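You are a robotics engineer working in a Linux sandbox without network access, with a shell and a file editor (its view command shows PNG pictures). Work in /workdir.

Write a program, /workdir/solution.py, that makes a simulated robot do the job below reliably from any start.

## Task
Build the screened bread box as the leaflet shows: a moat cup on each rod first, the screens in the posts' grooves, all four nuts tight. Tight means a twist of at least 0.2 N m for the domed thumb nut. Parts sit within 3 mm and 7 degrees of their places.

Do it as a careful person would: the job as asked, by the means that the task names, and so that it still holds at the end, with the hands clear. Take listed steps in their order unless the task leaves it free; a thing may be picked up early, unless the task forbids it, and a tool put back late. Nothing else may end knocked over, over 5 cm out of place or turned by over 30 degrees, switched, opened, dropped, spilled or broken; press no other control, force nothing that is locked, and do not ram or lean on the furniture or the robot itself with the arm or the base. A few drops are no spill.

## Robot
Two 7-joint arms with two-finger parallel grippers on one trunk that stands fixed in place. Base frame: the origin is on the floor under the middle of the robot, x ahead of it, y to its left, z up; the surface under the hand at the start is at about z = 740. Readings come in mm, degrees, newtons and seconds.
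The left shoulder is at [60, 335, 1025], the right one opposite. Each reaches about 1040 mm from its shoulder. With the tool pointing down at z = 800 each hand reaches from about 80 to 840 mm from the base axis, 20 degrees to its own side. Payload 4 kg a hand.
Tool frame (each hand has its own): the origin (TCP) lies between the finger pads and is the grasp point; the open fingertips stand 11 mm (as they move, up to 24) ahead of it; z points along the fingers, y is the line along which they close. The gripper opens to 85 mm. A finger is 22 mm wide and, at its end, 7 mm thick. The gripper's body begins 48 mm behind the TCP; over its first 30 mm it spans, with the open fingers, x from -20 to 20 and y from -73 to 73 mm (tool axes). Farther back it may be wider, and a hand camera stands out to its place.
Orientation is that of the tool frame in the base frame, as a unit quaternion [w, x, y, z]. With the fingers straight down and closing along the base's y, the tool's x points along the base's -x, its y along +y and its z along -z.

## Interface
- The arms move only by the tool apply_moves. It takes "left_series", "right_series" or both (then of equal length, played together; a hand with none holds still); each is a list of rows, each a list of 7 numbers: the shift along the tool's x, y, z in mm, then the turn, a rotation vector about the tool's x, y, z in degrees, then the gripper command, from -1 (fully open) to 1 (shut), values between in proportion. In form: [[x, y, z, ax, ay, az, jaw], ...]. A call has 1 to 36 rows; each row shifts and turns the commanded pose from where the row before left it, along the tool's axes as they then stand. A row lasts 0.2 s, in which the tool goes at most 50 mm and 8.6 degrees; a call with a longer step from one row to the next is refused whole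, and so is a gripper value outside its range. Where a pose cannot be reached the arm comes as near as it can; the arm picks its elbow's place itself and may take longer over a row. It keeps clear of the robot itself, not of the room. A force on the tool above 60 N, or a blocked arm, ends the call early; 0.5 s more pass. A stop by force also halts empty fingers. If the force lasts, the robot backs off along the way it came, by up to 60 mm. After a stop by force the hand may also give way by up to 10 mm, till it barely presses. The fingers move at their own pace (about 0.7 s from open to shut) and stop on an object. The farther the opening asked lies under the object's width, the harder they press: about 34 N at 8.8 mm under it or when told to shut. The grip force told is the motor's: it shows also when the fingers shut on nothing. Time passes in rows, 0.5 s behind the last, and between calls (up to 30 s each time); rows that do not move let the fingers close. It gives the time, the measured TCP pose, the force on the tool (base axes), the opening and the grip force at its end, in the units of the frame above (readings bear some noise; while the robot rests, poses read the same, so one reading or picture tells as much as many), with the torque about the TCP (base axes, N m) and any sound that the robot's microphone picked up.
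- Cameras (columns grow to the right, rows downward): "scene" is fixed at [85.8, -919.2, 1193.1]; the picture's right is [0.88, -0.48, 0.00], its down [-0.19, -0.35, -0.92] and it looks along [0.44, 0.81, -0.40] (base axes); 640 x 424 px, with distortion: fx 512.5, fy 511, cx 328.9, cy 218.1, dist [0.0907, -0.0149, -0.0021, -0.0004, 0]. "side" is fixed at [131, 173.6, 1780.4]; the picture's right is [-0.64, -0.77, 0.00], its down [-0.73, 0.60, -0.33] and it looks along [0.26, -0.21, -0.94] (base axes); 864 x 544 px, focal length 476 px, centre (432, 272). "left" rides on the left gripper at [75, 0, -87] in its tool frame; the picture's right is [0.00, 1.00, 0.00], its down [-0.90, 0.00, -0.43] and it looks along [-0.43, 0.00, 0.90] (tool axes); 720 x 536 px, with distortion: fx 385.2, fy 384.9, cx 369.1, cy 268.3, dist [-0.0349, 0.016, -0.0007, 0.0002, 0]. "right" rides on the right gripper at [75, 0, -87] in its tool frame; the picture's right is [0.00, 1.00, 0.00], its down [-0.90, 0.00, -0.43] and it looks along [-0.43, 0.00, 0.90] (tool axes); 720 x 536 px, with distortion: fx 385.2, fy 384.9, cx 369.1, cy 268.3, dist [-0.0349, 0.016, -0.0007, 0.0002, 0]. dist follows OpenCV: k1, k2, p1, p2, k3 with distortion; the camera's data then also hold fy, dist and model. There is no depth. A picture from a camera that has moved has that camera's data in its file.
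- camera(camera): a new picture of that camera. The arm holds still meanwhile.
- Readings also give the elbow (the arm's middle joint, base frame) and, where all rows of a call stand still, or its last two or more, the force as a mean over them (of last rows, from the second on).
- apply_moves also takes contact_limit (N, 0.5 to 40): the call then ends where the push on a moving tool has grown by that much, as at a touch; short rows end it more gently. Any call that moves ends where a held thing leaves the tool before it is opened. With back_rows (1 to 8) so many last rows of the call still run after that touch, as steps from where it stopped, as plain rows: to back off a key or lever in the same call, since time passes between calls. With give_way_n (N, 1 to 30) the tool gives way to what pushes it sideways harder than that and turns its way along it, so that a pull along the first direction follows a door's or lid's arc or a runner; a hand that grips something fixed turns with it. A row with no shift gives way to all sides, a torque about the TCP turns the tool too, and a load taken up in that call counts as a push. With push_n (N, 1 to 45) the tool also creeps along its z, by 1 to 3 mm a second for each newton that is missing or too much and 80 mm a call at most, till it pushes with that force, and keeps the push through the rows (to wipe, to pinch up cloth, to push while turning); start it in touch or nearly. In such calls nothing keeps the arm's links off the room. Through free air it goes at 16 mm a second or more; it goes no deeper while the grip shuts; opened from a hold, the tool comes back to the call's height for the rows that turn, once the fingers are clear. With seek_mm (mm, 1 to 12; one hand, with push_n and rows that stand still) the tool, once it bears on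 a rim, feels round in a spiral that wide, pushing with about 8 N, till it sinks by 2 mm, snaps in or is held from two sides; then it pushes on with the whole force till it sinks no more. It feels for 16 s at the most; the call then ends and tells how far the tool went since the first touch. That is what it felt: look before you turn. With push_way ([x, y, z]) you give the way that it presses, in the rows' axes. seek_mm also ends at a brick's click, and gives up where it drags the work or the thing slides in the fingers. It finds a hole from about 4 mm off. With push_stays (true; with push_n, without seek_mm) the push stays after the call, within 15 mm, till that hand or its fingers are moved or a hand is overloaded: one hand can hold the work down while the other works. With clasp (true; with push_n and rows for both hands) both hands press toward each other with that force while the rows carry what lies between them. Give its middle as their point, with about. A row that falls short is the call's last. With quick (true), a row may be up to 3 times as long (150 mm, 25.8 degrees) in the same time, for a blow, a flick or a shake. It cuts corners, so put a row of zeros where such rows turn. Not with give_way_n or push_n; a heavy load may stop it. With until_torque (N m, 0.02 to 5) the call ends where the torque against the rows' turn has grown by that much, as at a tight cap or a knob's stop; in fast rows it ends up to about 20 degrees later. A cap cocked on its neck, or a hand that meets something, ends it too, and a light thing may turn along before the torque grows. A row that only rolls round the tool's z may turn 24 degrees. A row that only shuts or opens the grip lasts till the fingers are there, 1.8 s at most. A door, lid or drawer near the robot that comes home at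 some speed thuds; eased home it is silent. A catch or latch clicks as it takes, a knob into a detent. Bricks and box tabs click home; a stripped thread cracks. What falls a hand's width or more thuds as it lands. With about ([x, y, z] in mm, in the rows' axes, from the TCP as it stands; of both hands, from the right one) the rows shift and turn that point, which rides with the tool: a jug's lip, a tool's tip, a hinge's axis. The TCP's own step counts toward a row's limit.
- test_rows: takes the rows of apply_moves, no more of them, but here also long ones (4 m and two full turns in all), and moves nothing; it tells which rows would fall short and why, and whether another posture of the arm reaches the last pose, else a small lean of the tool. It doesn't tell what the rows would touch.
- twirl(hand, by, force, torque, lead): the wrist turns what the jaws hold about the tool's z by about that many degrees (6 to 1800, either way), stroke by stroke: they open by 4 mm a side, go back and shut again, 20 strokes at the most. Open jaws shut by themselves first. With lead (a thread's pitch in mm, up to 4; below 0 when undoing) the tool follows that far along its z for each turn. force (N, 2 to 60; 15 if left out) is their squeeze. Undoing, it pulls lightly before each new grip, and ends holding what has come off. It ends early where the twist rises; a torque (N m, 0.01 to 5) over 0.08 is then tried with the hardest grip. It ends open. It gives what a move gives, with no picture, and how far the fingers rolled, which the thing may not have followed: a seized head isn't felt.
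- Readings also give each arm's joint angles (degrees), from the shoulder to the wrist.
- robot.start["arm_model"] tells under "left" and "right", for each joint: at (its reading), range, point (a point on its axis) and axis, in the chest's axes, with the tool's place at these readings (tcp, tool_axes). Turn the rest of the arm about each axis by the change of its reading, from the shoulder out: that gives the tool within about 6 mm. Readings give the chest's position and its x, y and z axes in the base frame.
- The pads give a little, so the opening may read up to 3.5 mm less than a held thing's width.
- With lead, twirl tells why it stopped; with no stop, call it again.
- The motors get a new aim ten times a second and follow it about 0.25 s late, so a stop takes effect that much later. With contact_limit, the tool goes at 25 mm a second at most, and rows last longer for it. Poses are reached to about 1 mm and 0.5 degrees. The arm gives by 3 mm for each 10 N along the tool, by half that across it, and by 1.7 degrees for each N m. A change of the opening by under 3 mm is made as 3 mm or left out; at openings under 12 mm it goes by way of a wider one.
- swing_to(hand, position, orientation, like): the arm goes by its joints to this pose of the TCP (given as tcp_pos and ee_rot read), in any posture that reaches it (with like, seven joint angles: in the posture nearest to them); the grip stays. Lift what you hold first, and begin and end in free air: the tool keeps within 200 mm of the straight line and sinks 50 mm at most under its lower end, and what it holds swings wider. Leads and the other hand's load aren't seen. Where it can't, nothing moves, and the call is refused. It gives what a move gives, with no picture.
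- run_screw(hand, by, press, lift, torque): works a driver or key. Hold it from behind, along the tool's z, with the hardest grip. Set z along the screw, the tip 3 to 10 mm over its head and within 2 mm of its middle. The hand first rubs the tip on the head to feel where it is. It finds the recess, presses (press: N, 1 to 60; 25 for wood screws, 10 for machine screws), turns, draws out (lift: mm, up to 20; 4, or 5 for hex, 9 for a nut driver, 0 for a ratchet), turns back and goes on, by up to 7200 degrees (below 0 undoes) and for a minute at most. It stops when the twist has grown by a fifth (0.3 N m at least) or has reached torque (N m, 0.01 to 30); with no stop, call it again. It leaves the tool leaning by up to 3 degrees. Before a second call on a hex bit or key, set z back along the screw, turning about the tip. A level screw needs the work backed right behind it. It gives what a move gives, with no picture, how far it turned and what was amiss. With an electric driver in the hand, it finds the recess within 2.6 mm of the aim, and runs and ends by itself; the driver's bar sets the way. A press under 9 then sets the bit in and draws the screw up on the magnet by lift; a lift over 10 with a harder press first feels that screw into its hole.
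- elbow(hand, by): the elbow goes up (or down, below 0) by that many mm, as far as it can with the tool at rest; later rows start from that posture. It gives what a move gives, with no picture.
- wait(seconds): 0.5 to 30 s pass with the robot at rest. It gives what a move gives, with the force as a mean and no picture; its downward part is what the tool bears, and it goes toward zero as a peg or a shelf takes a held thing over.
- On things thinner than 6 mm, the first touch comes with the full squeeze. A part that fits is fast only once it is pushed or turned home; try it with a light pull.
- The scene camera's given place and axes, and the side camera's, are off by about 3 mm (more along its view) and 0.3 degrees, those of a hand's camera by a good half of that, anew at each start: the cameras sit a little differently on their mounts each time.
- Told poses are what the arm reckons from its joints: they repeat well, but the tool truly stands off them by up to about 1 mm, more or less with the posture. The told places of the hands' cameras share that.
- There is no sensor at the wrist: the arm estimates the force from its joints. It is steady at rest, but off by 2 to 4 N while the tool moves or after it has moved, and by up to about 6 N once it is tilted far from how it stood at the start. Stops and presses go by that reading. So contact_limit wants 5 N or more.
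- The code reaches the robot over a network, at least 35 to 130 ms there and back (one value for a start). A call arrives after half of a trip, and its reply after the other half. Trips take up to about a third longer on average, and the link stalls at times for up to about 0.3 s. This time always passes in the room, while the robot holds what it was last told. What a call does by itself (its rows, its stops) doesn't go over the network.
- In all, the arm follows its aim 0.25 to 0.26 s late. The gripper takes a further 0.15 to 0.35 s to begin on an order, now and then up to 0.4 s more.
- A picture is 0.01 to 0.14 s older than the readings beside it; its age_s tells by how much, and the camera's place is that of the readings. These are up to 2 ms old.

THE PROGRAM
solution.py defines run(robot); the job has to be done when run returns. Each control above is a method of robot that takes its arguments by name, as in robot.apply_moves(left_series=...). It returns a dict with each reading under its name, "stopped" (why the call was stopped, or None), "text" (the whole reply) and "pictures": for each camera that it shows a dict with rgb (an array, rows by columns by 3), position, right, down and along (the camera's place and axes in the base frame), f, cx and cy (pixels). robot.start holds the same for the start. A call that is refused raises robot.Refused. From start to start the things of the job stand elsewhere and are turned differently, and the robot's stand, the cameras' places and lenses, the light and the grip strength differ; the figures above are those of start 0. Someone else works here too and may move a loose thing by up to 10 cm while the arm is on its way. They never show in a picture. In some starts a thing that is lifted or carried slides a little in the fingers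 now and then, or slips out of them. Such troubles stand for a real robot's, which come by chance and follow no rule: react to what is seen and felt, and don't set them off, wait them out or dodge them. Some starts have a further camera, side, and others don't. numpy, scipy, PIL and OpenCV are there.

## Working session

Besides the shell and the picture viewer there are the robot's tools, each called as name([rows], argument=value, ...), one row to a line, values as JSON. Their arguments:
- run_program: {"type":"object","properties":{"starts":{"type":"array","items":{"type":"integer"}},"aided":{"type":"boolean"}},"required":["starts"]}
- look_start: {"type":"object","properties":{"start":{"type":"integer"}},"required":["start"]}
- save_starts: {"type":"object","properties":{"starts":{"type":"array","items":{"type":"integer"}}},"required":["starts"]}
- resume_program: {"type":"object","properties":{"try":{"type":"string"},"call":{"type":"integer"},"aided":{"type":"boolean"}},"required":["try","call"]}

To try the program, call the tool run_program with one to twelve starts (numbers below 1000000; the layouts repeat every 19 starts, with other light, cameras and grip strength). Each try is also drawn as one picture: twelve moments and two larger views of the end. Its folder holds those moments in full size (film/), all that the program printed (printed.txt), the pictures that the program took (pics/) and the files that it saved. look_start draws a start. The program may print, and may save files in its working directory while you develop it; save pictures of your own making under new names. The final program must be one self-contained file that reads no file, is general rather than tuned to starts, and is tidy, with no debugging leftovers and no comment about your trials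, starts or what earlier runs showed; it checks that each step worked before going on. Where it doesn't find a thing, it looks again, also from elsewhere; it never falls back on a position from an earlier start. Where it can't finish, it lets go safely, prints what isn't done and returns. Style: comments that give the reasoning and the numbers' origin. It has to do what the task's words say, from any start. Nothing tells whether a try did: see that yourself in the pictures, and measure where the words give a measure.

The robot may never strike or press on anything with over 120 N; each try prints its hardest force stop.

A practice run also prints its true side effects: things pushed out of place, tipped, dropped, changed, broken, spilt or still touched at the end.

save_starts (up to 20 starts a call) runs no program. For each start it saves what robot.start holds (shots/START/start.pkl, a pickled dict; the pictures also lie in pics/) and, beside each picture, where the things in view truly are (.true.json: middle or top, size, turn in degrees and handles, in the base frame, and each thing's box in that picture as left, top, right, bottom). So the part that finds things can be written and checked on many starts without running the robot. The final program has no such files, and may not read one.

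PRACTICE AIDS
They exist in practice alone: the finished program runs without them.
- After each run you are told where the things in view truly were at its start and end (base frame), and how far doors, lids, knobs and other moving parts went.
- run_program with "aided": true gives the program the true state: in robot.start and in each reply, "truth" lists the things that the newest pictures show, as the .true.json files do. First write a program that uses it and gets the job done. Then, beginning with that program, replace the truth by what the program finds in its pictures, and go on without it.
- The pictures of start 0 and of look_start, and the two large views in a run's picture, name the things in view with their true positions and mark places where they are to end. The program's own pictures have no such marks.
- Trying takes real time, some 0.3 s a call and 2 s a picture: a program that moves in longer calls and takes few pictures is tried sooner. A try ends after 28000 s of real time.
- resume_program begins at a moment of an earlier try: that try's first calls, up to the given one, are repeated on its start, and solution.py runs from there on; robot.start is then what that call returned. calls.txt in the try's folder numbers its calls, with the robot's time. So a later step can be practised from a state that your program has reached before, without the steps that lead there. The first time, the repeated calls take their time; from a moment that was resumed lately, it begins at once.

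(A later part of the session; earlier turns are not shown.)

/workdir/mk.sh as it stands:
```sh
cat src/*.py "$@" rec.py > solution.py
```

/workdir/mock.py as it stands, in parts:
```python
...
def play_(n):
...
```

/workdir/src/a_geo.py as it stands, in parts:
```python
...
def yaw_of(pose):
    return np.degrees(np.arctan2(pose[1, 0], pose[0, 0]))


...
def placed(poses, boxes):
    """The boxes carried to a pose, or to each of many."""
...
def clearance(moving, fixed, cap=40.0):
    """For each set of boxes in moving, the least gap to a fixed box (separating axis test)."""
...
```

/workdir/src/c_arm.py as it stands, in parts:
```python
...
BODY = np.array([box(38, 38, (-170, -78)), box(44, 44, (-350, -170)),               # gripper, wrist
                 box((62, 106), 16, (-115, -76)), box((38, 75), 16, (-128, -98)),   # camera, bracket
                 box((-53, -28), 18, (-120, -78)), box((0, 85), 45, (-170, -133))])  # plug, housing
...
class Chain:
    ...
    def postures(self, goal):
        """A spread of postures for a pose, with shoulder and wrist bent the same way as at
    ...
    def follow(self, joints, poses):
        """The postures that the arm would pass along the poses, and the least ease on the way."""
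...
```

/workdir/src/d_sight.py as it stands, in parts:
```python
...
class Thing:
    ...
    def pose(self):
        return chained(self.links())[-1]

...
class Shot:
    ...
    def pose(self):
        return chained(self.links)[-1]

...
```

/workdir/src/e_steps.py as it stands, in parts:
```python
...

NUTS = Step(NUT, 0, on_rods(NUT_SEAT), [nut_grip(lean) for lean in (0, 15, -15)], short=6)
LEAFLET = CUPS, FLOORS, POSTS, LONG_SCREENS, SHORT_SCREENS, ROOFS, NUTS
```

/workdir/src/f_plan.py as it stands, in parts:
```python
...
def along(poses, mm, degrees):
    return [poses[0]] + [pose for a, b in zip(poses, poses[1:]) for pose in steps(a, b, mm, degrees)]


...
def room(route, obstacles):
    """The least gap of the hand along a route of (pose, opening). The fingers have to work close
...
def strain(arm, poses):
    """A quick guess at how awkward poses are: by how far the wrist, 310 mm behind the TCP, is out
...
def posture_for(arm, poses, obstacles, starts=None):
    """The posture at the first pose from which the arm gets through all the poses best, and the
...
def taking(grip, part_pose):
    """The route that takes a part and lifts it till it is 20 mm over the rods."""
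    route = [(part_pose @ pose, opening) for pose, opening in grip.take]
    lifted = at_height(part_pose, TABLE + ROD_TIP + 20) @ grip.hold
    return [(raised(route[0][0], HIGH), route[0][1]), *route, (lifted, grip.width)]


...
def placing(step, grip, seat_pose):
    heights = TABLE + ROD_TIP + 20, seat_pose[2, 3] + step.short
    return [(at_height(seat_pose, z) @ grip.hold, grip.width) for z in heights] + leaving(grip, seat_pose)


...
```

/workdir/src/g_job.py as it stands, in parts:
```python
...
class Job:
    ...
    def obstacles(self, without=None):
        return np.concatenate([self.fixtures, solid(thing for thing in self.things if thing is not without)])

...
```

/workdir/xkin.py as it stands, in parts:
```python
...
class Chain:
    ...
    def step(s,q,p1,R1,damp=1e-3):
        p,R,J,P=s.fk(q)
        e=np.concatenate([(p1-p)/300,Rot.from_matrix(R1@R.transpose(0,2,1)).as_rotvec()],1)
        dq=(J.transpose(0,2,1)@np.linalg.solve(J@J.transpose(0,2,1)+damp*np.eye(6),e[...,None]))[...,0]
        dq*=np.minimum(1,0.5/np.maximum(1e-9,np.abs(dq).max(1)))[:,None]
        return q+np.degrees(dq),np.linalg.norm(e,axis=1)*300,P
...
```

```bash
cd /workdir; cat > why.py <<'E'
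"""explains planning failures of the mock"""
import mock,dev
from dev import *
_plan=dev.plan
def plan(step,arms,parts,seats,plinth,obstacles,*a):
    w=_plan(step,arms,parts,seats,plinth,obstacles,*a)
    if w is None:
        print('FAIL',step.shape.name,'plinth',plinth.pose[:2,3],round(yaw_of(plinth.pose)))
        def show(tag,route,ob):
            P=[p for p,_ in route]; gap=room(route,ob); out=[]
            for arm in arms:
                st=strain(arm,P)
                if st>40: out.append('-'); continue
                J=arm.chain.postures(P[0]); e=arm.chain.follow(J,along(P,40,8))[1].max() if len(J) else -99
                j,e2=posture_for(arm,P,np.concatenate([ob,arm.other.parked]))
                out.append(f"{arm.name[0]}:s{st:.0f} e{e:.0f}/{e2:.0f} p{clearance(placed(P,BODY),arm.other.parked).min():.0f}")
            if gap>float(os.environ.get('G',-3)) and out!=['-','-']: print('  ',tag,f'gap {gap:.0f}',*out)
        for gi,grip in enumerate(step.grips):
            for spin in step.spins:
                for part in parts: show(f'take g{gi} {part.pose[:2,3].round()} {yaw_of(part.pose@spin):.0f}',taking(grip,part.pose@spin),obstacles(part))
            for spin in step.spins[::1 if step.shape.period else 3]:
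                for seat in seats: S=plinth.pose@step.seats[seat]@spin; show(f'place g{gi} {S[:2,3].round()} {yaw_of(S):.0f}',placing(step,grip,S),obstacles(parts[0]))
    return w
dev.plan=plan
for n in map(int,sys.argv[1:]): mock.play_(n)
E
python why.py 5 > o1.txt & python why.py 11 > o2.txt; wait; cat o1.txt; head -n 40 o2.txt
```

```text
FAIL cup plinth [481.   4.] -88
   take g0 [ 305. -190.] 35 gap 20 l:s21 e24/-inf p-40 -
   take g0 [ 305. -190.] 50 gap 15 l:s32 e6/-inf p-40 -
   place g0 [408.  92.] -88 gap 0 l:s11 e20/19 p40 r:s38 e-99/-inf p31
   place g0 [408.  92.] -43 gap 6 l:s30 e-2/-inf p40 r:s16 e35/30 p38
   place g0 [408.  92.] 2 gap 6 l:s20 e9/9 p40 r:s5 e38/36 p40
   place g0 [408.  92.] 47 gap 6 l:s10 e36/31 p40 r:s10 e20/19 p40
   place g0 [408.  92.] 92 gap 0 l:s19 e21/21 p40 r:s0 e34/31 p40
   place g0 [408.  92.] 137 gap 6 l:s19 e-99/-inf p40 r:s4 e42/31 p40
   place g0 [408.  92.] -133 gap 6 l:s9 e42/40 p40 -
5 t=1066 cup3:l26 cup0:r23 cup1:l23 !!there is no way for a cup to its seat floor0:l23 post2:l21 post1:l32 post0:l36 post3:l34 long 0:l21 long 1:r24 short0:r28 short1:r34 roof0:r20 nut0:r34 nut3:l16 (blind) nut2:l24 nut1:r19
FAIL cup plinth [475.  10.] -90
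   take g0 [ 273. -195.] 34 gap 17 l:s21 e23/-inf p-40 -
   take g0 [ 273. -195.] 49 gap 20 l:s32 e5/-inf p-40 -
   take g0 [ 273. -195.] 79 gap 15 - r:s37 e-9/-inf p40
   take g0 [ 273. -195.] 94 gap 5 - r:s29 e0/-inf p40
   take g0 [ 273. -195.] 109 gap 2 - r:s24 e9/8 p40
   place g0 [405. -80.] -90 gap 0 l:s0 e31/30 p40 r:s19 e21/21 p40
   place g0 [405. -80.] -45 gap 6 l:s11 e19/19 p40 r:s10 e36/32 p40
   place g0 [405. -80.] 90 gap 6 l:s37 e-99/-inf p40 r:s10 e21/20 p40
   place g0 [405. -80.] 135 gap 6 - r:s9 e41/31 p40
   place g0 [405. -80.] 180 gap 0 l:s24 e-99/-inf p40 r:s15 e11/11 p40
   place g0 [405. -80.] -135 gap 6 l:s4 e45/35 p40 r:s20 e-99/-inf p40
FAIL nut plinth [475.  10.] -90
   take g0 [604.  13.] 0 gap 0 l:s6 e30/-inf p40 r:s9 e27/-inf p40
   take g0 [604.  13.] 15 gap 0 l:s6 e30/-inf p40 r:s9 e23/-inf p40
   take g0 [604.  13.] 30 gap -2 l:s6 e30/-inf p40 r:s9 e16/-inf p40
   take g0 [604.  13.] 150 gap -2 l:s6 e30/-inf p40 r:s9 e27/-inf p40
   take g0 [604.  13.] 165 gap 0 l:s6 e30/30 p40 r:s9 e27/-inf p40
   take g0 [604.  13.] 180 gap 0 l:s6 e30/30 p40 r:s9 e27/27 p40
   take g0 [604.  13.] -165 gap 0 l:s6 e30/-inf p40 r:s9 e27/-inf p40
   take g0 [604.  13.] -150 gap -2 l:s6 e30/-inf p40 r:s9 e27/-inf p40
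   take g0 [604.  13.] -30 gap -2 l:s6 e18/-inf p40 r:s9 e27/-inf p40
   take g0 [604.  13.] -15 gap 0 l:s6 e25/-inf p40 r:s9 e27/-inf p40
   place g0 [405. 100.] -90 gap 8 l:s7 e28/28 p40 r:s9 e39/30 p40
   place g0 [405. 100.] -45 gap 8 l:s7 e29/-inf p40 r:s9 e39/31 p40
   place g0 [405. 100.] 0 gap 8 l:s7 e16/-inf p40 r:s9 e39/32 p40
   place g0 [405. 100.] 45 gap 8 l:s7 e13/13 p40 r:s9 e31/31 p40
   place g0 [405. 100.] 90 gap 8 l:s7 e31/31 p40 r:s9 e-42/-inf p40
   place g0 [405. 100.] 135 gap 8 l:s7 e32/31 p40 r:s9 e3/-inf p40
   place g0 [405. 100.] 180 gap 8 l:s7 e32/30 p40 r:s9 e28/28 p40
   place g0 [405. 100.] -135 gap 8 l:s7 e31/31 p40 r:s9 e39/30 p40
   take g1 [604.  13.] 0 gap 0 l:s1 e47/-inf p40 r:s2 e47/-inf p40
   take g1 [604.  13.] 180 gap 0 l:s21 e-99/-inf p40 r:s24 e-99/-inf p40
   place g1 [405. 100.] -90 gap 6 l:s11 e29/29 p40 r:s16 e23/23 p40
   place g1 [405. 100.] -45 gap 6 l:s10 e27/27 p40 r:s15 e20/20 p40
   place g1 [405. 100.] 0 gap 6 l:s7 e25/-inf p40 r:s20 e15/15 p40
   place g1 [405. 100.] 45 gap 6 l:s6 e16/16 p40 r:s16 e25/25 p40
   place g1 [405. 100.] 90 gap 6 l:s9 e30/30 p40 r:s10 e5/-inf p40
   place g1 [405. 100.] 135 gap 6 l:s11 e31/30 p40 r:s6 e7/-inf p40
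   place g1 [405. 100.] 180 gap 6 l:s10 e35/34 p40 r:s12 e26/26 p40
```

```bash
cd /workdir; sed -i 's/for lean in (0, 15, -15)\], short=6/for lean in (0, 7, -7, 15, -15)], short=6/' src/e_steps.py; sh mk.sh; python mock.py 11 & python mock.py 0; wait
```

```text
11 t=1011 cup0:l28 cup3:l16 cup2:l25 !!there is no way for a cup to its seat floor0:l30 post0:l31 post2:l26 post1:l30 post3:r27 long 0:r30 long 1:r26 short0:r29 short1:r34 roof0:r33 nut0:r28 nut3:l16 (blind) nut1:l28 !!there is no way for a nut to its seat
0 t=1164 cup3:l10 cup0:l30 cup2:r23 cup1:r28 floor0:l28 post3:r25 post1:l30 post0:l32 post2:r21 long 0:r30 long 1:r36 short0:r22 short1:r24 roof0:r15 nut0:r31 nut3:l32 nut2:r28 nut1:r22
```

run_program(starts=[0,1,2,6], aided=true)

```text
start 0: the program ran to its end; ended at 863 s after 492 calls; force stops 0; side effects: none; picture: runs/024_start0/film.png
truly, at the start (base frame, mm): bread box plinth middle [510.0, -40.0, 831.0], turned -90.0 degrees; rimmed floor board middle [541.0, 231.0, 768.0], turned -94.0 degrees; green roof board middle [501.0, -295.0, 769.0], turned -81.0 degrees; moat cup middle [293.0, -211.0, 756.0], turned -91.0 degrees; grooved post middle [371.0, -141.0, 792.0], turned -62.0 degrees; moat cup middle [285.0, -281.0, 756.0], turned -95.0 degrees; grooved post middle [354.0, -276.0, 792.0], turned 65.0 degrees; moat cup middle [300.0, -391.0, 756.0], turned -90.0 degrees; grooved post middle [315.0, -335.0, 792.0], turned 7.0 degrees; moat cup middle [355.0, -477.0, 756.0], turned 70.0 degrees; grooved post middle [504.0, -446.0, 792.0], turned -178.0 degrees; long fly screen middle [383.0, 245.0, 798.0], turned -105.0 degrees; long fly screen middle [350.0, 254.0, 798.0], turned -105.0 degrees; short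 fly screen middle [317.0, 263.0, 798.0], turned -105.0 degrees; short fly screen middle [284.0, 271.0, 798.0], turned -105.0 degrees; domed thumb nut middle [348.0, -10.0, 750.0], turned -51.0 degrees
truly, at the end (base frame, mm): bread box plinth middle [527.0, -66.0, 831.0], turned -80.0 degrees; rimmed floor board middle [528.0, -66.0, 794.0], turned -80.0 degrees; green roof board middle [501.0, -295.0, 769.0], turned -81.0 degrees; moat cup middle [443.0, 10.0, 772.0], turned -114.0 degrees; grooved post middle [474.0, -166.0, 848.0], turned 10.0 degrees; moat cup middle [611.0, -142.0, 772.0], turned -77.0 degrees; grooved post middle [443.0, 11.0, 848.0], turned -80.0 degrees; moat cup middle [474.0, -166.0, 772.0], turned -87.0 degrees; grooved post middle [611.0, -142.0, 848.0], turned 97.0 degrees; moat cup middle [580.0, 36.0, 772.0], turned 89.0 degrees; grooved post middle [580.0, 35.0, 848.0], turned -171.0 degrees; long fly screen middle [458.0, -77.0, 848.0], turned -80.0 degrees; long fly screen middle [350.0, 254.0, 798.0], turned -105.0 degrees; short fly screen middle [317.0, 263.0, 798.0], turned -105.0 degrees; short fly screen middle [284.0, 271.0, 798.0], turned -105.0 degrees; domed thumb nut middle [348.0, -10.0, 750.0], turned -51.0 degrees
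the long screen does not sit right

start 1: the program ran to its end; ended at 991 s after 504 calls; force stops 0; side effects: fs screen3 is still touched; picture: runs/024_start1/film.png
truly, at the start (base frame, mm): bread box plinth middle [503.0, -88.0, 831.0], turned -100.0 degrees; rimmed floor board middle [516.0, 186.0, 768.0], turned -88.0 degrees; green roof board middle [528.0, -383.0, 769.0], turned -104.0 degrees; moat cup middle [279.0, -257.0, 756.0], turned -101.0 degrees; grooved post middle [274.0, -175.0, 792.0], turned -64.0 degrees; moat cup middle [266.0, -343.0, 756.0], turned -91.0 degrees; grooved post middle [390.0, -279.0, 792.0], turned 71.0 degrees; moat cup middle [304.0, -418.0, 756.0], turned -94.0 degrees; grooved post middle [368.0, -345.0, 792.0], turned 3.0 degrees; moat cup middle [280.0, -526.0, 756.0], turned -54.0 degrees; grooved post middle [391.0, -507.0, 792.0], turned 178.0 degrees; long fly screen middle [373.0, 201.0, 798.0], turned -94.0 degrees; long fly screen middle [339.0, 203.0, 798.0], turned -94.0 degrees; short fly screen middle [305.0, 205.0, 798.0], turned -94.0 degrees; short fly screen middle [271.0, 207.0, 798.0], turned -94.0 degrees; domed thumb nut middle [266.0, -27.0, 750.0], turned 69.0 degrees
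truly, at the end (base frame, mm): bread box plinth middle [503.0, -88.0, 831.0], turned -100.0 degrees; rimmed floor board middle [504.0, -89.0, 794.0], turned -100.0 degrees; green roof board middle [528.0, -383.0, 769.0], turned -104.0 degrees; moat cup middle [419.0, -164.0, 772.0], turned -109.0 degrees; grooved post middle [450.0, 13.0, 848.0], turned -100.0 degrees; moat cup middle [450.0, 13.0, 772.0], turned -76.0 degrees; grooved post middle [556.0, -188.0, 849.0], turned 83.0 degrees; moat cup middle [588.0, -11.0, 772.0], turned -110.0 degrees; grooved post middle [419.0, -164.0, 848.0], turned 80.0 degrees; moat cup middle [557.0, -188.0, 772.0], turned -49.0 degrees; grooved post middle [588.0, -11.0, 848.0], turned 170.0 degrees; long fly screen middle [572.0, -99.0, 848.0], turned -100.0 degrees; long fly screen middle [435.0, -75.0, 848.0], turned -100.0 degrees; short fly screen middle [520.0, 0.0, 848.0], turned 170.0 degrees; short fly screen middle [487.0, -175.0, 953.0], turned 171.0 degrees; domed thumb nut middle [266.0, -27.0, 750.0], turned 69.0 degrees
the short screen catches 105 mm over its seat

start 2: the program ran to its end; ended at 837 s after 482 calls; force stops 0; side effects: fs screen0 is still touched; picture: runs/024_start2/film.png
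truly, at the start (base frame, mm): bread box plinth middle [536.0, -7.0, 831.0], turned -91.0 degrees; rimmed floor board middle [578.0, 238.0, 768.0], turned -87.0 degrees; green roof board middle [555.0, -268.0, 769.0], turned -93.0 degrees; moat cup middle [321.0, -106.0, 756.0], turned -65.0 degrees; grooved post middle [419.0, -192.0, 792.0], turned -112.0 degrees; moat cup middle [355.0, -196.0, 756.0], turned -62.0 degrees; grooved post middle [414.0, -233.0, 792.0], turned 94.0 degrees; moat cup middle [331.0, -298.0, 756.0], turned -117.0 degrees; grooved post middle [434.0, -310.0, 792.0], turned 8.0 degrees; moat cup middle [340.0, -426.0, 756.0], turned -66.0 degrees; grooved post middle [400.0, -356.0, 792.0], turned 172.0 degrees; long fly screen middle [423.0, 339.0, 798.0], turned -57.0 degrees; long fly screen middle [395.0, 320.0, 798.0], turned -57.0 degrees; short fly screen middle [366.0, 302.0, 798.0], turned -57.0 degrees; short fly screen middle [338.0, 283.0, 798.0], turned -57.0 degrees; domed thumb nut middle [382.0, 70.0, 750.0], turned 30.0 degrees
truly, at the end (base frame, mm): bread box plinth middle [537.0, -7.0, 831.0], turned -90.0 degrees; rimmed floor board middle [536.0, -7.0, 794.0], turned -90.0 degrees; green roof board middle [555.0, -268.0, 769.0], turned -93.0 degrees; moat cup middle [467.0, -97.0, 772.0], turned -65.0 degrees; grooved post middle [468.0, 84.0, 849.0], turned -88.0 degrees; moat cup middle [607.0, 83.0, 772.0], turned -62.0 degrees; grooved post middle [467.0, -97.0, 848.0], turned -4.0 degrees; moat cup middle [467.0, 83.0, 772.0], turned -132.0 degrees; grooved post middle [606.0, -97.0, 848.0], turned 91.0 degrees; moat cup middle [606.0, -96.0, 772.0], turned -68.0 degrees; grooved post middle [607.0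, 82.0, 848.0], turned 180.0 degrees; long fly screen middle [469.0, -8.0, 949.0], turned -91.0 degrees; long fly screen middle [395.0, 320.0, 798.0], turned -57.0 degrees; short fly screen middle [366.0, 302.0, 798.0], turned -57.0 degrees; short fly screen middle [338.0, 283.0, 798.0], turned -57.0 degrees; domed thumb nut middle [382.0, 70.0, 750.0], turned 30.0 degrees
the long screen catches 90 mm over its seat

start 6: the program ran to its end; ended at 606 s after 324 calls; force stops 0; side effects: fs post3 is still touched; picture: runs/024_start6/film.png
truly, at the start (base frame, mm): bread box plinth middle [549.0, -41.0, 831.0], turned -99.0 degrees; rimmed floor board middle [604.0, 227.0, 768.0], turned -87.0 degrees; green roof board middle [589.0, -325.0, 769.0], turned -92.0 degrees; moat cup middle [354.0, -163.0, 756.0], turned 12.0 degrees; grooved post middle [466.0, -239.0, 792.0], turned -122.0 degrees; moat cup middle [341.0, -258.0, 756.0], turned -110.0 degrees; grooved post middle [408.0, -284.0, 792.0], turned 71.0 degrees; moat cup middle [328.0, -361.0, 756.0], turned -100.0 degrees; grooved post middle [468.0, -305.0, 792.0], turned -11.0 degrees; moat cup middle [311.0, -462.0, 756.0], turned -88.0 degrees; grooved post middle [429.0, -465.0, 792.0], turned 165.0 degrees; long fly screen middle [422.0, 268.0, 798.0], turned -73.0 degrees; long fly screen middle [390.0, 258.0, 798.0], turned -73.0 degrees; short fly screen middle [357.0, 249.0, 798.0], turned -73.0 degrees; short fly screen middle [324.0, 239.0, 798.0], turned -73.0 degrees; domed thumb nut middle [449.0, 132.0, 750.0], turned -64.0 degrees
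truly, at the end (base frame, mm): bread box plinth middle [554.0, -52.0, 831.0], turned -104.0 degrees; rimmed floor board middle [554.0, -53.0, 794.0], turned -104.0 degrees; green roof board middle [589.0, -325.0, 769.0], turned -92.0 degrees; moat cup middle [644.0, 17.0, 772.0], turned 12.0 degrees; grooved post middle [509.0, 51.0, 848.0], turned -105.0 degrees; moat cup middle [509.0, 52.0, 772.0], turned -125.0 degrees; grooved post middle [408.0, -284.0, 792.0], turned 71.0 degrees; moat cup middle [465.0, -123.0, 772.0], turned -114.0 degrees; grooved post middle [468.0, -305.0, 792.0], turned -11.0 degrees; moat cup middle [600.0, -156.0, 772.0], turned -77.0 degrees; grooved post middle [644.0, 18.0, 853.0], turned 166.0 degrees; long fly screen middle [422.0, 268.0, 798.0], turned -73.0 degrees; long fly screen middle [390.0, 258.0, 798.0], turned -73.0 degrees; short fly screen middle [357.0, 249.0, 798.0], turned -73.0 degrees; short fly screen middle [324.0, 239.0, 798.0], turned -73.0 degrees; domed thumb nut middle [449.0, 132.0, 750.0], turned -64.0 degrees
the post catches 5 mm over its seat
```

```bash
cd /workdir; ls; wc -l src/*.py; ls runs | tail -20
```

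```text
base.py
calib.py
dev.py
exp
fits.pkl
kin_test.py
lib_dev.py
maps.py
mk.sh
mock.py
mont.py
nuts.pkl
nuts.py
o1.txt
o2.txt
pics
rec.py
redo.py
runs
shots
show.py
solution.py
src
start0
t.py
t2.py
track.py
track2.py
truths.txt
v1.png
v2.png
why.py
xkin.py
xstart.py
  154 src/a_geo.py
  101 src/b_shapes.py
  219 src/c_arm.py
  320 src/d_sight.py
   93 src/e_steps.py
  165 src/f_plan.py
  344 src/g_job.py
 1396 total
019_start34
019_start35
019_start36
019_start37
020_start0
021_start0
021_start1
021_start2
022_start0
022_start1
023_start0
023_start1
023_start11
023_start2
023_start5
023_start6
024_start0
024_start1
024_start2
024_start6
```

```bash
cd /workdir; cat src/a_geo.py src/b_shapes.py
```

```text
"""Builds the screened bread box: cups, floor, posts, screens, roof, nuts.

Lengths are in mm and angles in degrees, in the base frame unless a comment says otherwise.
Every part goes the same way: find it, plan grip and path, look again from close by, take it,
line it up with its seat as both hand cameras see it, feel it down, let go, and look at the result.
"""
import collections
import itertools

import cv2
import numpy as np
from scipy.spatial.transform import Rotation

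X, Y, Z = np.eye(3)


class Trouble(Exception):
    """A step did not work out; the text says what was seen or felt."""


# ------------------------------------------------------------------ poses (4 x 4 matrices)

def shift(x=0.0, y=0.0, z=0.0):
    pose = np.eye(4)
    pose[:3, 3] = x, y, z
    return pose


def turn(axis, degrees=1.0):
    """The rotation by the rotation vector axis * degrees."""
    pose = np.eye(4)
    pose[:3, :3] = Rotation.from_rotvec(np.radians(np.multiply(axis, degrees))).as_matrix()
    return pose


def frame(origin, x, z):
    """The pose at origin whose z axis is z and whose x axis is as near to x as can be."""
    z = unit(z)
    y = unit(np.cross(z, x))
    pose = shift(*origin)
    pose[:3, :3] = np.column_stack([np.cross(y, z), y, z])
    return pose


def unit(v):
    return v / np.maximum(np.linalg.norm(v, axis=-1, keepdims=True), 1e-9)


def inv(pose):
    return np.linalg.inv(pose)


def moved(pose, points):
    return points @ pose[:3, :3].T + pose[:3, 3]


def upright(position, yaw):
    return shift(*position) @ turn(Z, yaw)


def downward(yaw, lean=0.0):
    """The tool pointing down, then leaning so that it points toward the bearing yaw.
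    With a lean above 0 the hand camera is on the low side."""
    return turn(Z, yaw) @ turn(Y, 180 - lean)


def yaw_of(pose):
    return np.degrees(np.arctan2(pose[1, 0], pose[0, 0]))


def tilt_of(pose):
    return np.degrees(np.arccos(np.clip(pose[2, 2], -1, 1)))


def wrap(angle, period=360):
    return (angle + period / 2) % period - period / 2


def at_height(pose, z):
    return shift(z=z - pose[2, 3]) @ pose


def difference(pose, other):
    """The shift and the rotation vector (base axes) that lead from other to pose."""
    spin = Rotation.from_matrix(pose[:3, :3] @ other[:3, :3].T).as_rotvec(degrees=True)
    return np.r_[pose[:3, 3] - other[:3, 3], spin]


def nudged(pose, change):
    """The reverse of difference: pose, shifted and turned about its own origin."""
    result = turn(change[3:]) @ pose
    result[:3, 3] = pose[:3, 3] + change[:3]
    return result


def steps(start, end, mm, degrees):
    """Poses on the straight way from start to end, at most mm and degrees apart."""
    change = difference(end, start)
    count = int(max(np.linalg.norm(change[:3]) / mm, np.linalg.norm(change[3:]) / degrees)) + 1
    return [nudged(start, change * k / count) for k in range(1, count + 1)]


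# ------------------------------------------------------------------ boxes
# A box is a 5 x 3 array: its middle, its three axes and its half sizes.

def box(x, y, z):
    """The box that spans the given ranges; a single number stands for plus and minus it."""
    ranges = np.array([(-r, r) if np.isscalar(r) else r for r in (x, y, z)], float)
    return np.vstack([ranges.mean(1), np.eye(3), abs(ranges[:, 1] - ranges[:, 0]) / 2])


def beam(a, b, half_width, half_depth):
    """The box along the line from a to b."""
    a, b = np.asarray(a, float), np.asarray(b, float)
    along = unit(b - a)
    across = unit(np.cross(along, np.cross(X + 1e-3 * Y, along)))
    size = np.broadcast_arrays(half_width, half_depth, np.linalg.norm(b - a, axis=-1) / 2)
    return np.stack([(a + b) / 2, across, np.cross(along, across), along, np.stack(size, -1)], -2)


def placed(poses, boxes):
    """The boxes carried to a pose, or to each of many."""
    poses, boxes = np.asarray(poses)[..., None, :, :], np.asarray(boxes)
    result = boxes @ np.swapaxes(poses[..., :3, :3], -1, -2)
    result[..., 0, :] += poses[..., :3, 3]
    result[..., 4, :] = boxes[:, 4]
    return result


def clearance(moving, fixed, cap=40.0):
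    """For each set of boxes in moving, the least gap to a fixed box (separating axis test)."""
    flat = moving.reshape(-1, 5, 3)
    local = np.einsum('kij,nkj->nki', fixed[:, 1:4], flat[:, None, 0] - fixed[:, 0])
    apart = np.linalg.norm(np.maximum(abs(local) - fixed[:, 4], 0), axis=2)
    i, k = np.nonzero(apart - np.linalg.norm(flat[:, 4], axis=1)[:, None] < cap)
    a, b = flat[i], fixed[k]
    crossed = np.cross(a[:, 1:4, None], b[:, None, 1:4]).reshape(-1, 9, 3)
    axes = np.concatenate([a[:, 1:4], b[:, 1:4], unit(crossed)], 1)
    gap = abs(axes @ (a[:, 0] - b[:, 0])[..., None])
    for each in a, b:
        gap -= abs(axes @ each[:, 1:4].transpose(0, 2, 1)) @ each[:, 4, :, None]
    least = np.full(len(flat), cap)
    np.minimum.at(least, i, gap.max((1, 2), initial=-cap))
    return least.reshape(moving.shape[:-2]).min(-1)


def hidden(eye, points, boxes):
    """Which points have a box between themselves and the eye. The boxes count as a little
    smaller than they are, so that none hides the edges on its own near side."""
    start = np.einsum('kij,kj->ki', boxes[:, 1:4], eye - boxes[:, 0])
    way = np.einsum('kij,nj->nki', boxes[:, 1:4], points - eye) + 1e-9
    half = np.copysign(np.maximum(boxes[:, 4] - 0.15, 0), way)
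    enter, leave = ((-half - start) / way).max(2), ((half - start) / way).min(2)
    return ((enter < leave) & (enter < 1) & (leave > 0.1)).any(1)


# ------------------------------------------------------------------ the kit
# Sizes were measured in hand camera pictures. A part's origin is the middle of its underside.

TABLE = 740.0
ROD_TIP, PLINTH_TOP = 181.0, 16.0                       # over the table
RODS = np.array([(90.0, 70), (90, -70), (-90, -70), (-90, 70)])
SIDE_BY_SIDE = turn(X, 90)                               # lays a prism's axis along y


def rectangle(x, y):
    return np.array([(x, y), (-x, y), (-x, -y), (x, -y)], float)


def circle(radius, middle=(0, 0)):
    count = 12 if radius < 5 else 32
    angles = np.arange(count) * 2 * np.pi / count
    return middle + radius / np.cos(np.pi / count) * np.column_stack([np.cos(angles), np.sin(angles)])


def prism(outline, low, high, parts='top foot sides', pose=np.eye(4), spacing=2.5):
    """Samples along the edges of an upright prism; a hole has its outline clockwise.
    A sample is a 5 x 3 array: the point, the edge's direction, the normals of the two faces that
    meet there, and flags (an edge of a round side shows only as its contour; the top outline)."""
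    corners = np.column_stack([outline, np.zeros(len(outline))])
    ahead = np.roll(corners, -1, 0)
    normals = np.cross(unit(ahead - corners), Z)
    edges = []
    for a, b, normal, before in zip(corners, ahead, normals, np.roll(normals, 1, 0)):
        if 'top' in parts:
            edges.append((a + high * Z, b + high * Z, Z, normal, (0, 1, 0)))
        if 'foot' in parts:
            edges.append((a + low * Z, b + low * Z, -Z, normal, (0, 0, 0)))
        if 'sides' in parts:
            edges.append((a + low * Z, a + high * Z, before, normal, (before @ normal > 0.5, 0, 0)))
    samples = []
    for a, b, one, other, flags in edges:
        count = max(round(np.linalg.norm(b - a) / spacing), 1)
        samples += [(a + (b - a) * (k + 0.5) / count, unit(b - a), one, other, flags) for k in range(count)]
    return placed(pose, np.array(samples, float))


def disc_boxes(radius, heights):
    """Boxes that together make the octagon inside a cylinder."""
    bar = box(radius * np.cos(np.pi / 8), radius * np.sin(np.pi / 8), heights)[None]
    return [placed(turn(Z, 45 * k), bar)[0] for k in range(4)]


def holes(height):
    return [prism(circle(3.8, rod)[::-1], 0, height, 'top') for rod in RODS]


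class Shape:
    """A kind of thing: the edges to measure it by, boxes for what it hides and blocks, and the
    turn about its z axis after which it looks the same (0 for a round thing). It is first
    spotted by a patch of colour: (colour, half length, half width, height) of a top face."""

    def __init__(self, name, period, patch, edges, boxes):
        self.name, self.period, self.patch = name, period, patch
        self.edges, self.boxes = np.concatenate(edges), np.array(boxes)
        self.height = (self.boxes[:, 0, 2] + self.boxes[:, 4, 2]).max()


def screen_shape(name, half):
    window = shift(z=51.7) @ SIDE_BY_SIDE
    return Shape(name, 180, ('pine', half, 3, 104),
                 [prism(rectangle(half, 3), 0, 104, spacing=4),
                  prism(rectangle(half - 10.6, 41.6)[::-1], -3, 3, 'top foot', window, 6)],
                 [box(half, 3, (0, 104))])


PLINTH = Shape('plinth', 180, ('wood', 118, 98, PLINTH_TOP),
               [prism(rectangle(117.5, 97.5), 1.2, 15.3, 'top foot', spacing=6)]
               + [prism(circle(2.8, rod), PLINTH_TOP, 180.5, 'top sides', spacing=5) for rod in RODS],
               [box(117.5, 97.5, (1.2, 15.3))]
               + [box((x - 2, x + 2), (y - 2, y + 2), (PLINTH_TOP, ROD_TIP)) for x, y in RODS])
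CUP = Shape('cup', 0, ('teal', 23, 23, 16),
            [prism(circle(22.75), 0, 16.5), prism(circle(20)[::-1], 0, 16.5, 'top'),
             prism(circle(7.85), 4, 32.2, 'top sides'), prism(circle(3.5)[::-1], 0, 32.2, 'top')],
            disc_boxes(22.7, (0, 16.5)) + disc_boxes(7.8, (0, 32)))
FLOOR = Shape('floor board', 180, ('wood', 105, 85, 12),
              [prism(rectangle(105, 85), 0.1, 12.7, 'top foot', spacing=6),
               prism(rectangle(101.5, 81.5)[::-1], 8, 12.7, 'top', spacing=6)] + holes(8),
              [box(105, 85, (0, 8))] + [box(105, (s * 81.5, s * 85), (8, 12.7)) for s in (1, -1)]
              + [box((s * 101.5, s * 105), 85, (8, 12.7)) for s in (1, -1)])
POST = Shape('post', 360, ('wood', 11, 11, 105),     # its grooves face its +x and +y
             [prism(np.array([(-11, -11), (11, -11), (11, -3.7), (6, -3.7), (6, 3.7), (11, 3.7), (11, 11),
                              (3.7, 11), (3.7, 6), (-3.7, 6), (-3.7, 11), (-11, 11)]), 0, 105),
              prism(circle(3.75)[::-1], 0, 105, 'top')],
             [box((-11, 6), (-11, 6), (0, 105)), box((3.7, 11), (3.7, 11), (0, 105)),
              box(11, (-11, -3.7), (0, 105)), box((-11, -3.7), 11, (0, 105))])
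LONG_SCREEN, SHORT_SCREEN = screen_shape('long screen', 83), screen_shape('short screen', 63)
ROOF = Shape('roof', 360, ('wood', 61, 46, 14),   # the hatch's knob lies toward its -y
             [prism(rectangle(105.3, 85.3), 0, 8, 'top foot', spacing=6),
              prism(rectangle(60.8, 45.8), 8, 14, 'top', spacing=6),
              prism(circle(7.1, (0, -28)), 14, 32, 'top')] + holes(8),
             [box(105, 85, (0, 8)), box(61, (-46, 54), (8, 14)), box(5, (-33, -23), (14, 32))])
NUT = Shape('nut', 0, ('brass', 12.5, 12.5, 14),
            [prism(circle(12.3), 0, 14.3)],
            disc_boxes(12.3, (0, 14)) + disc_boxes(7, (0, 19)))
```

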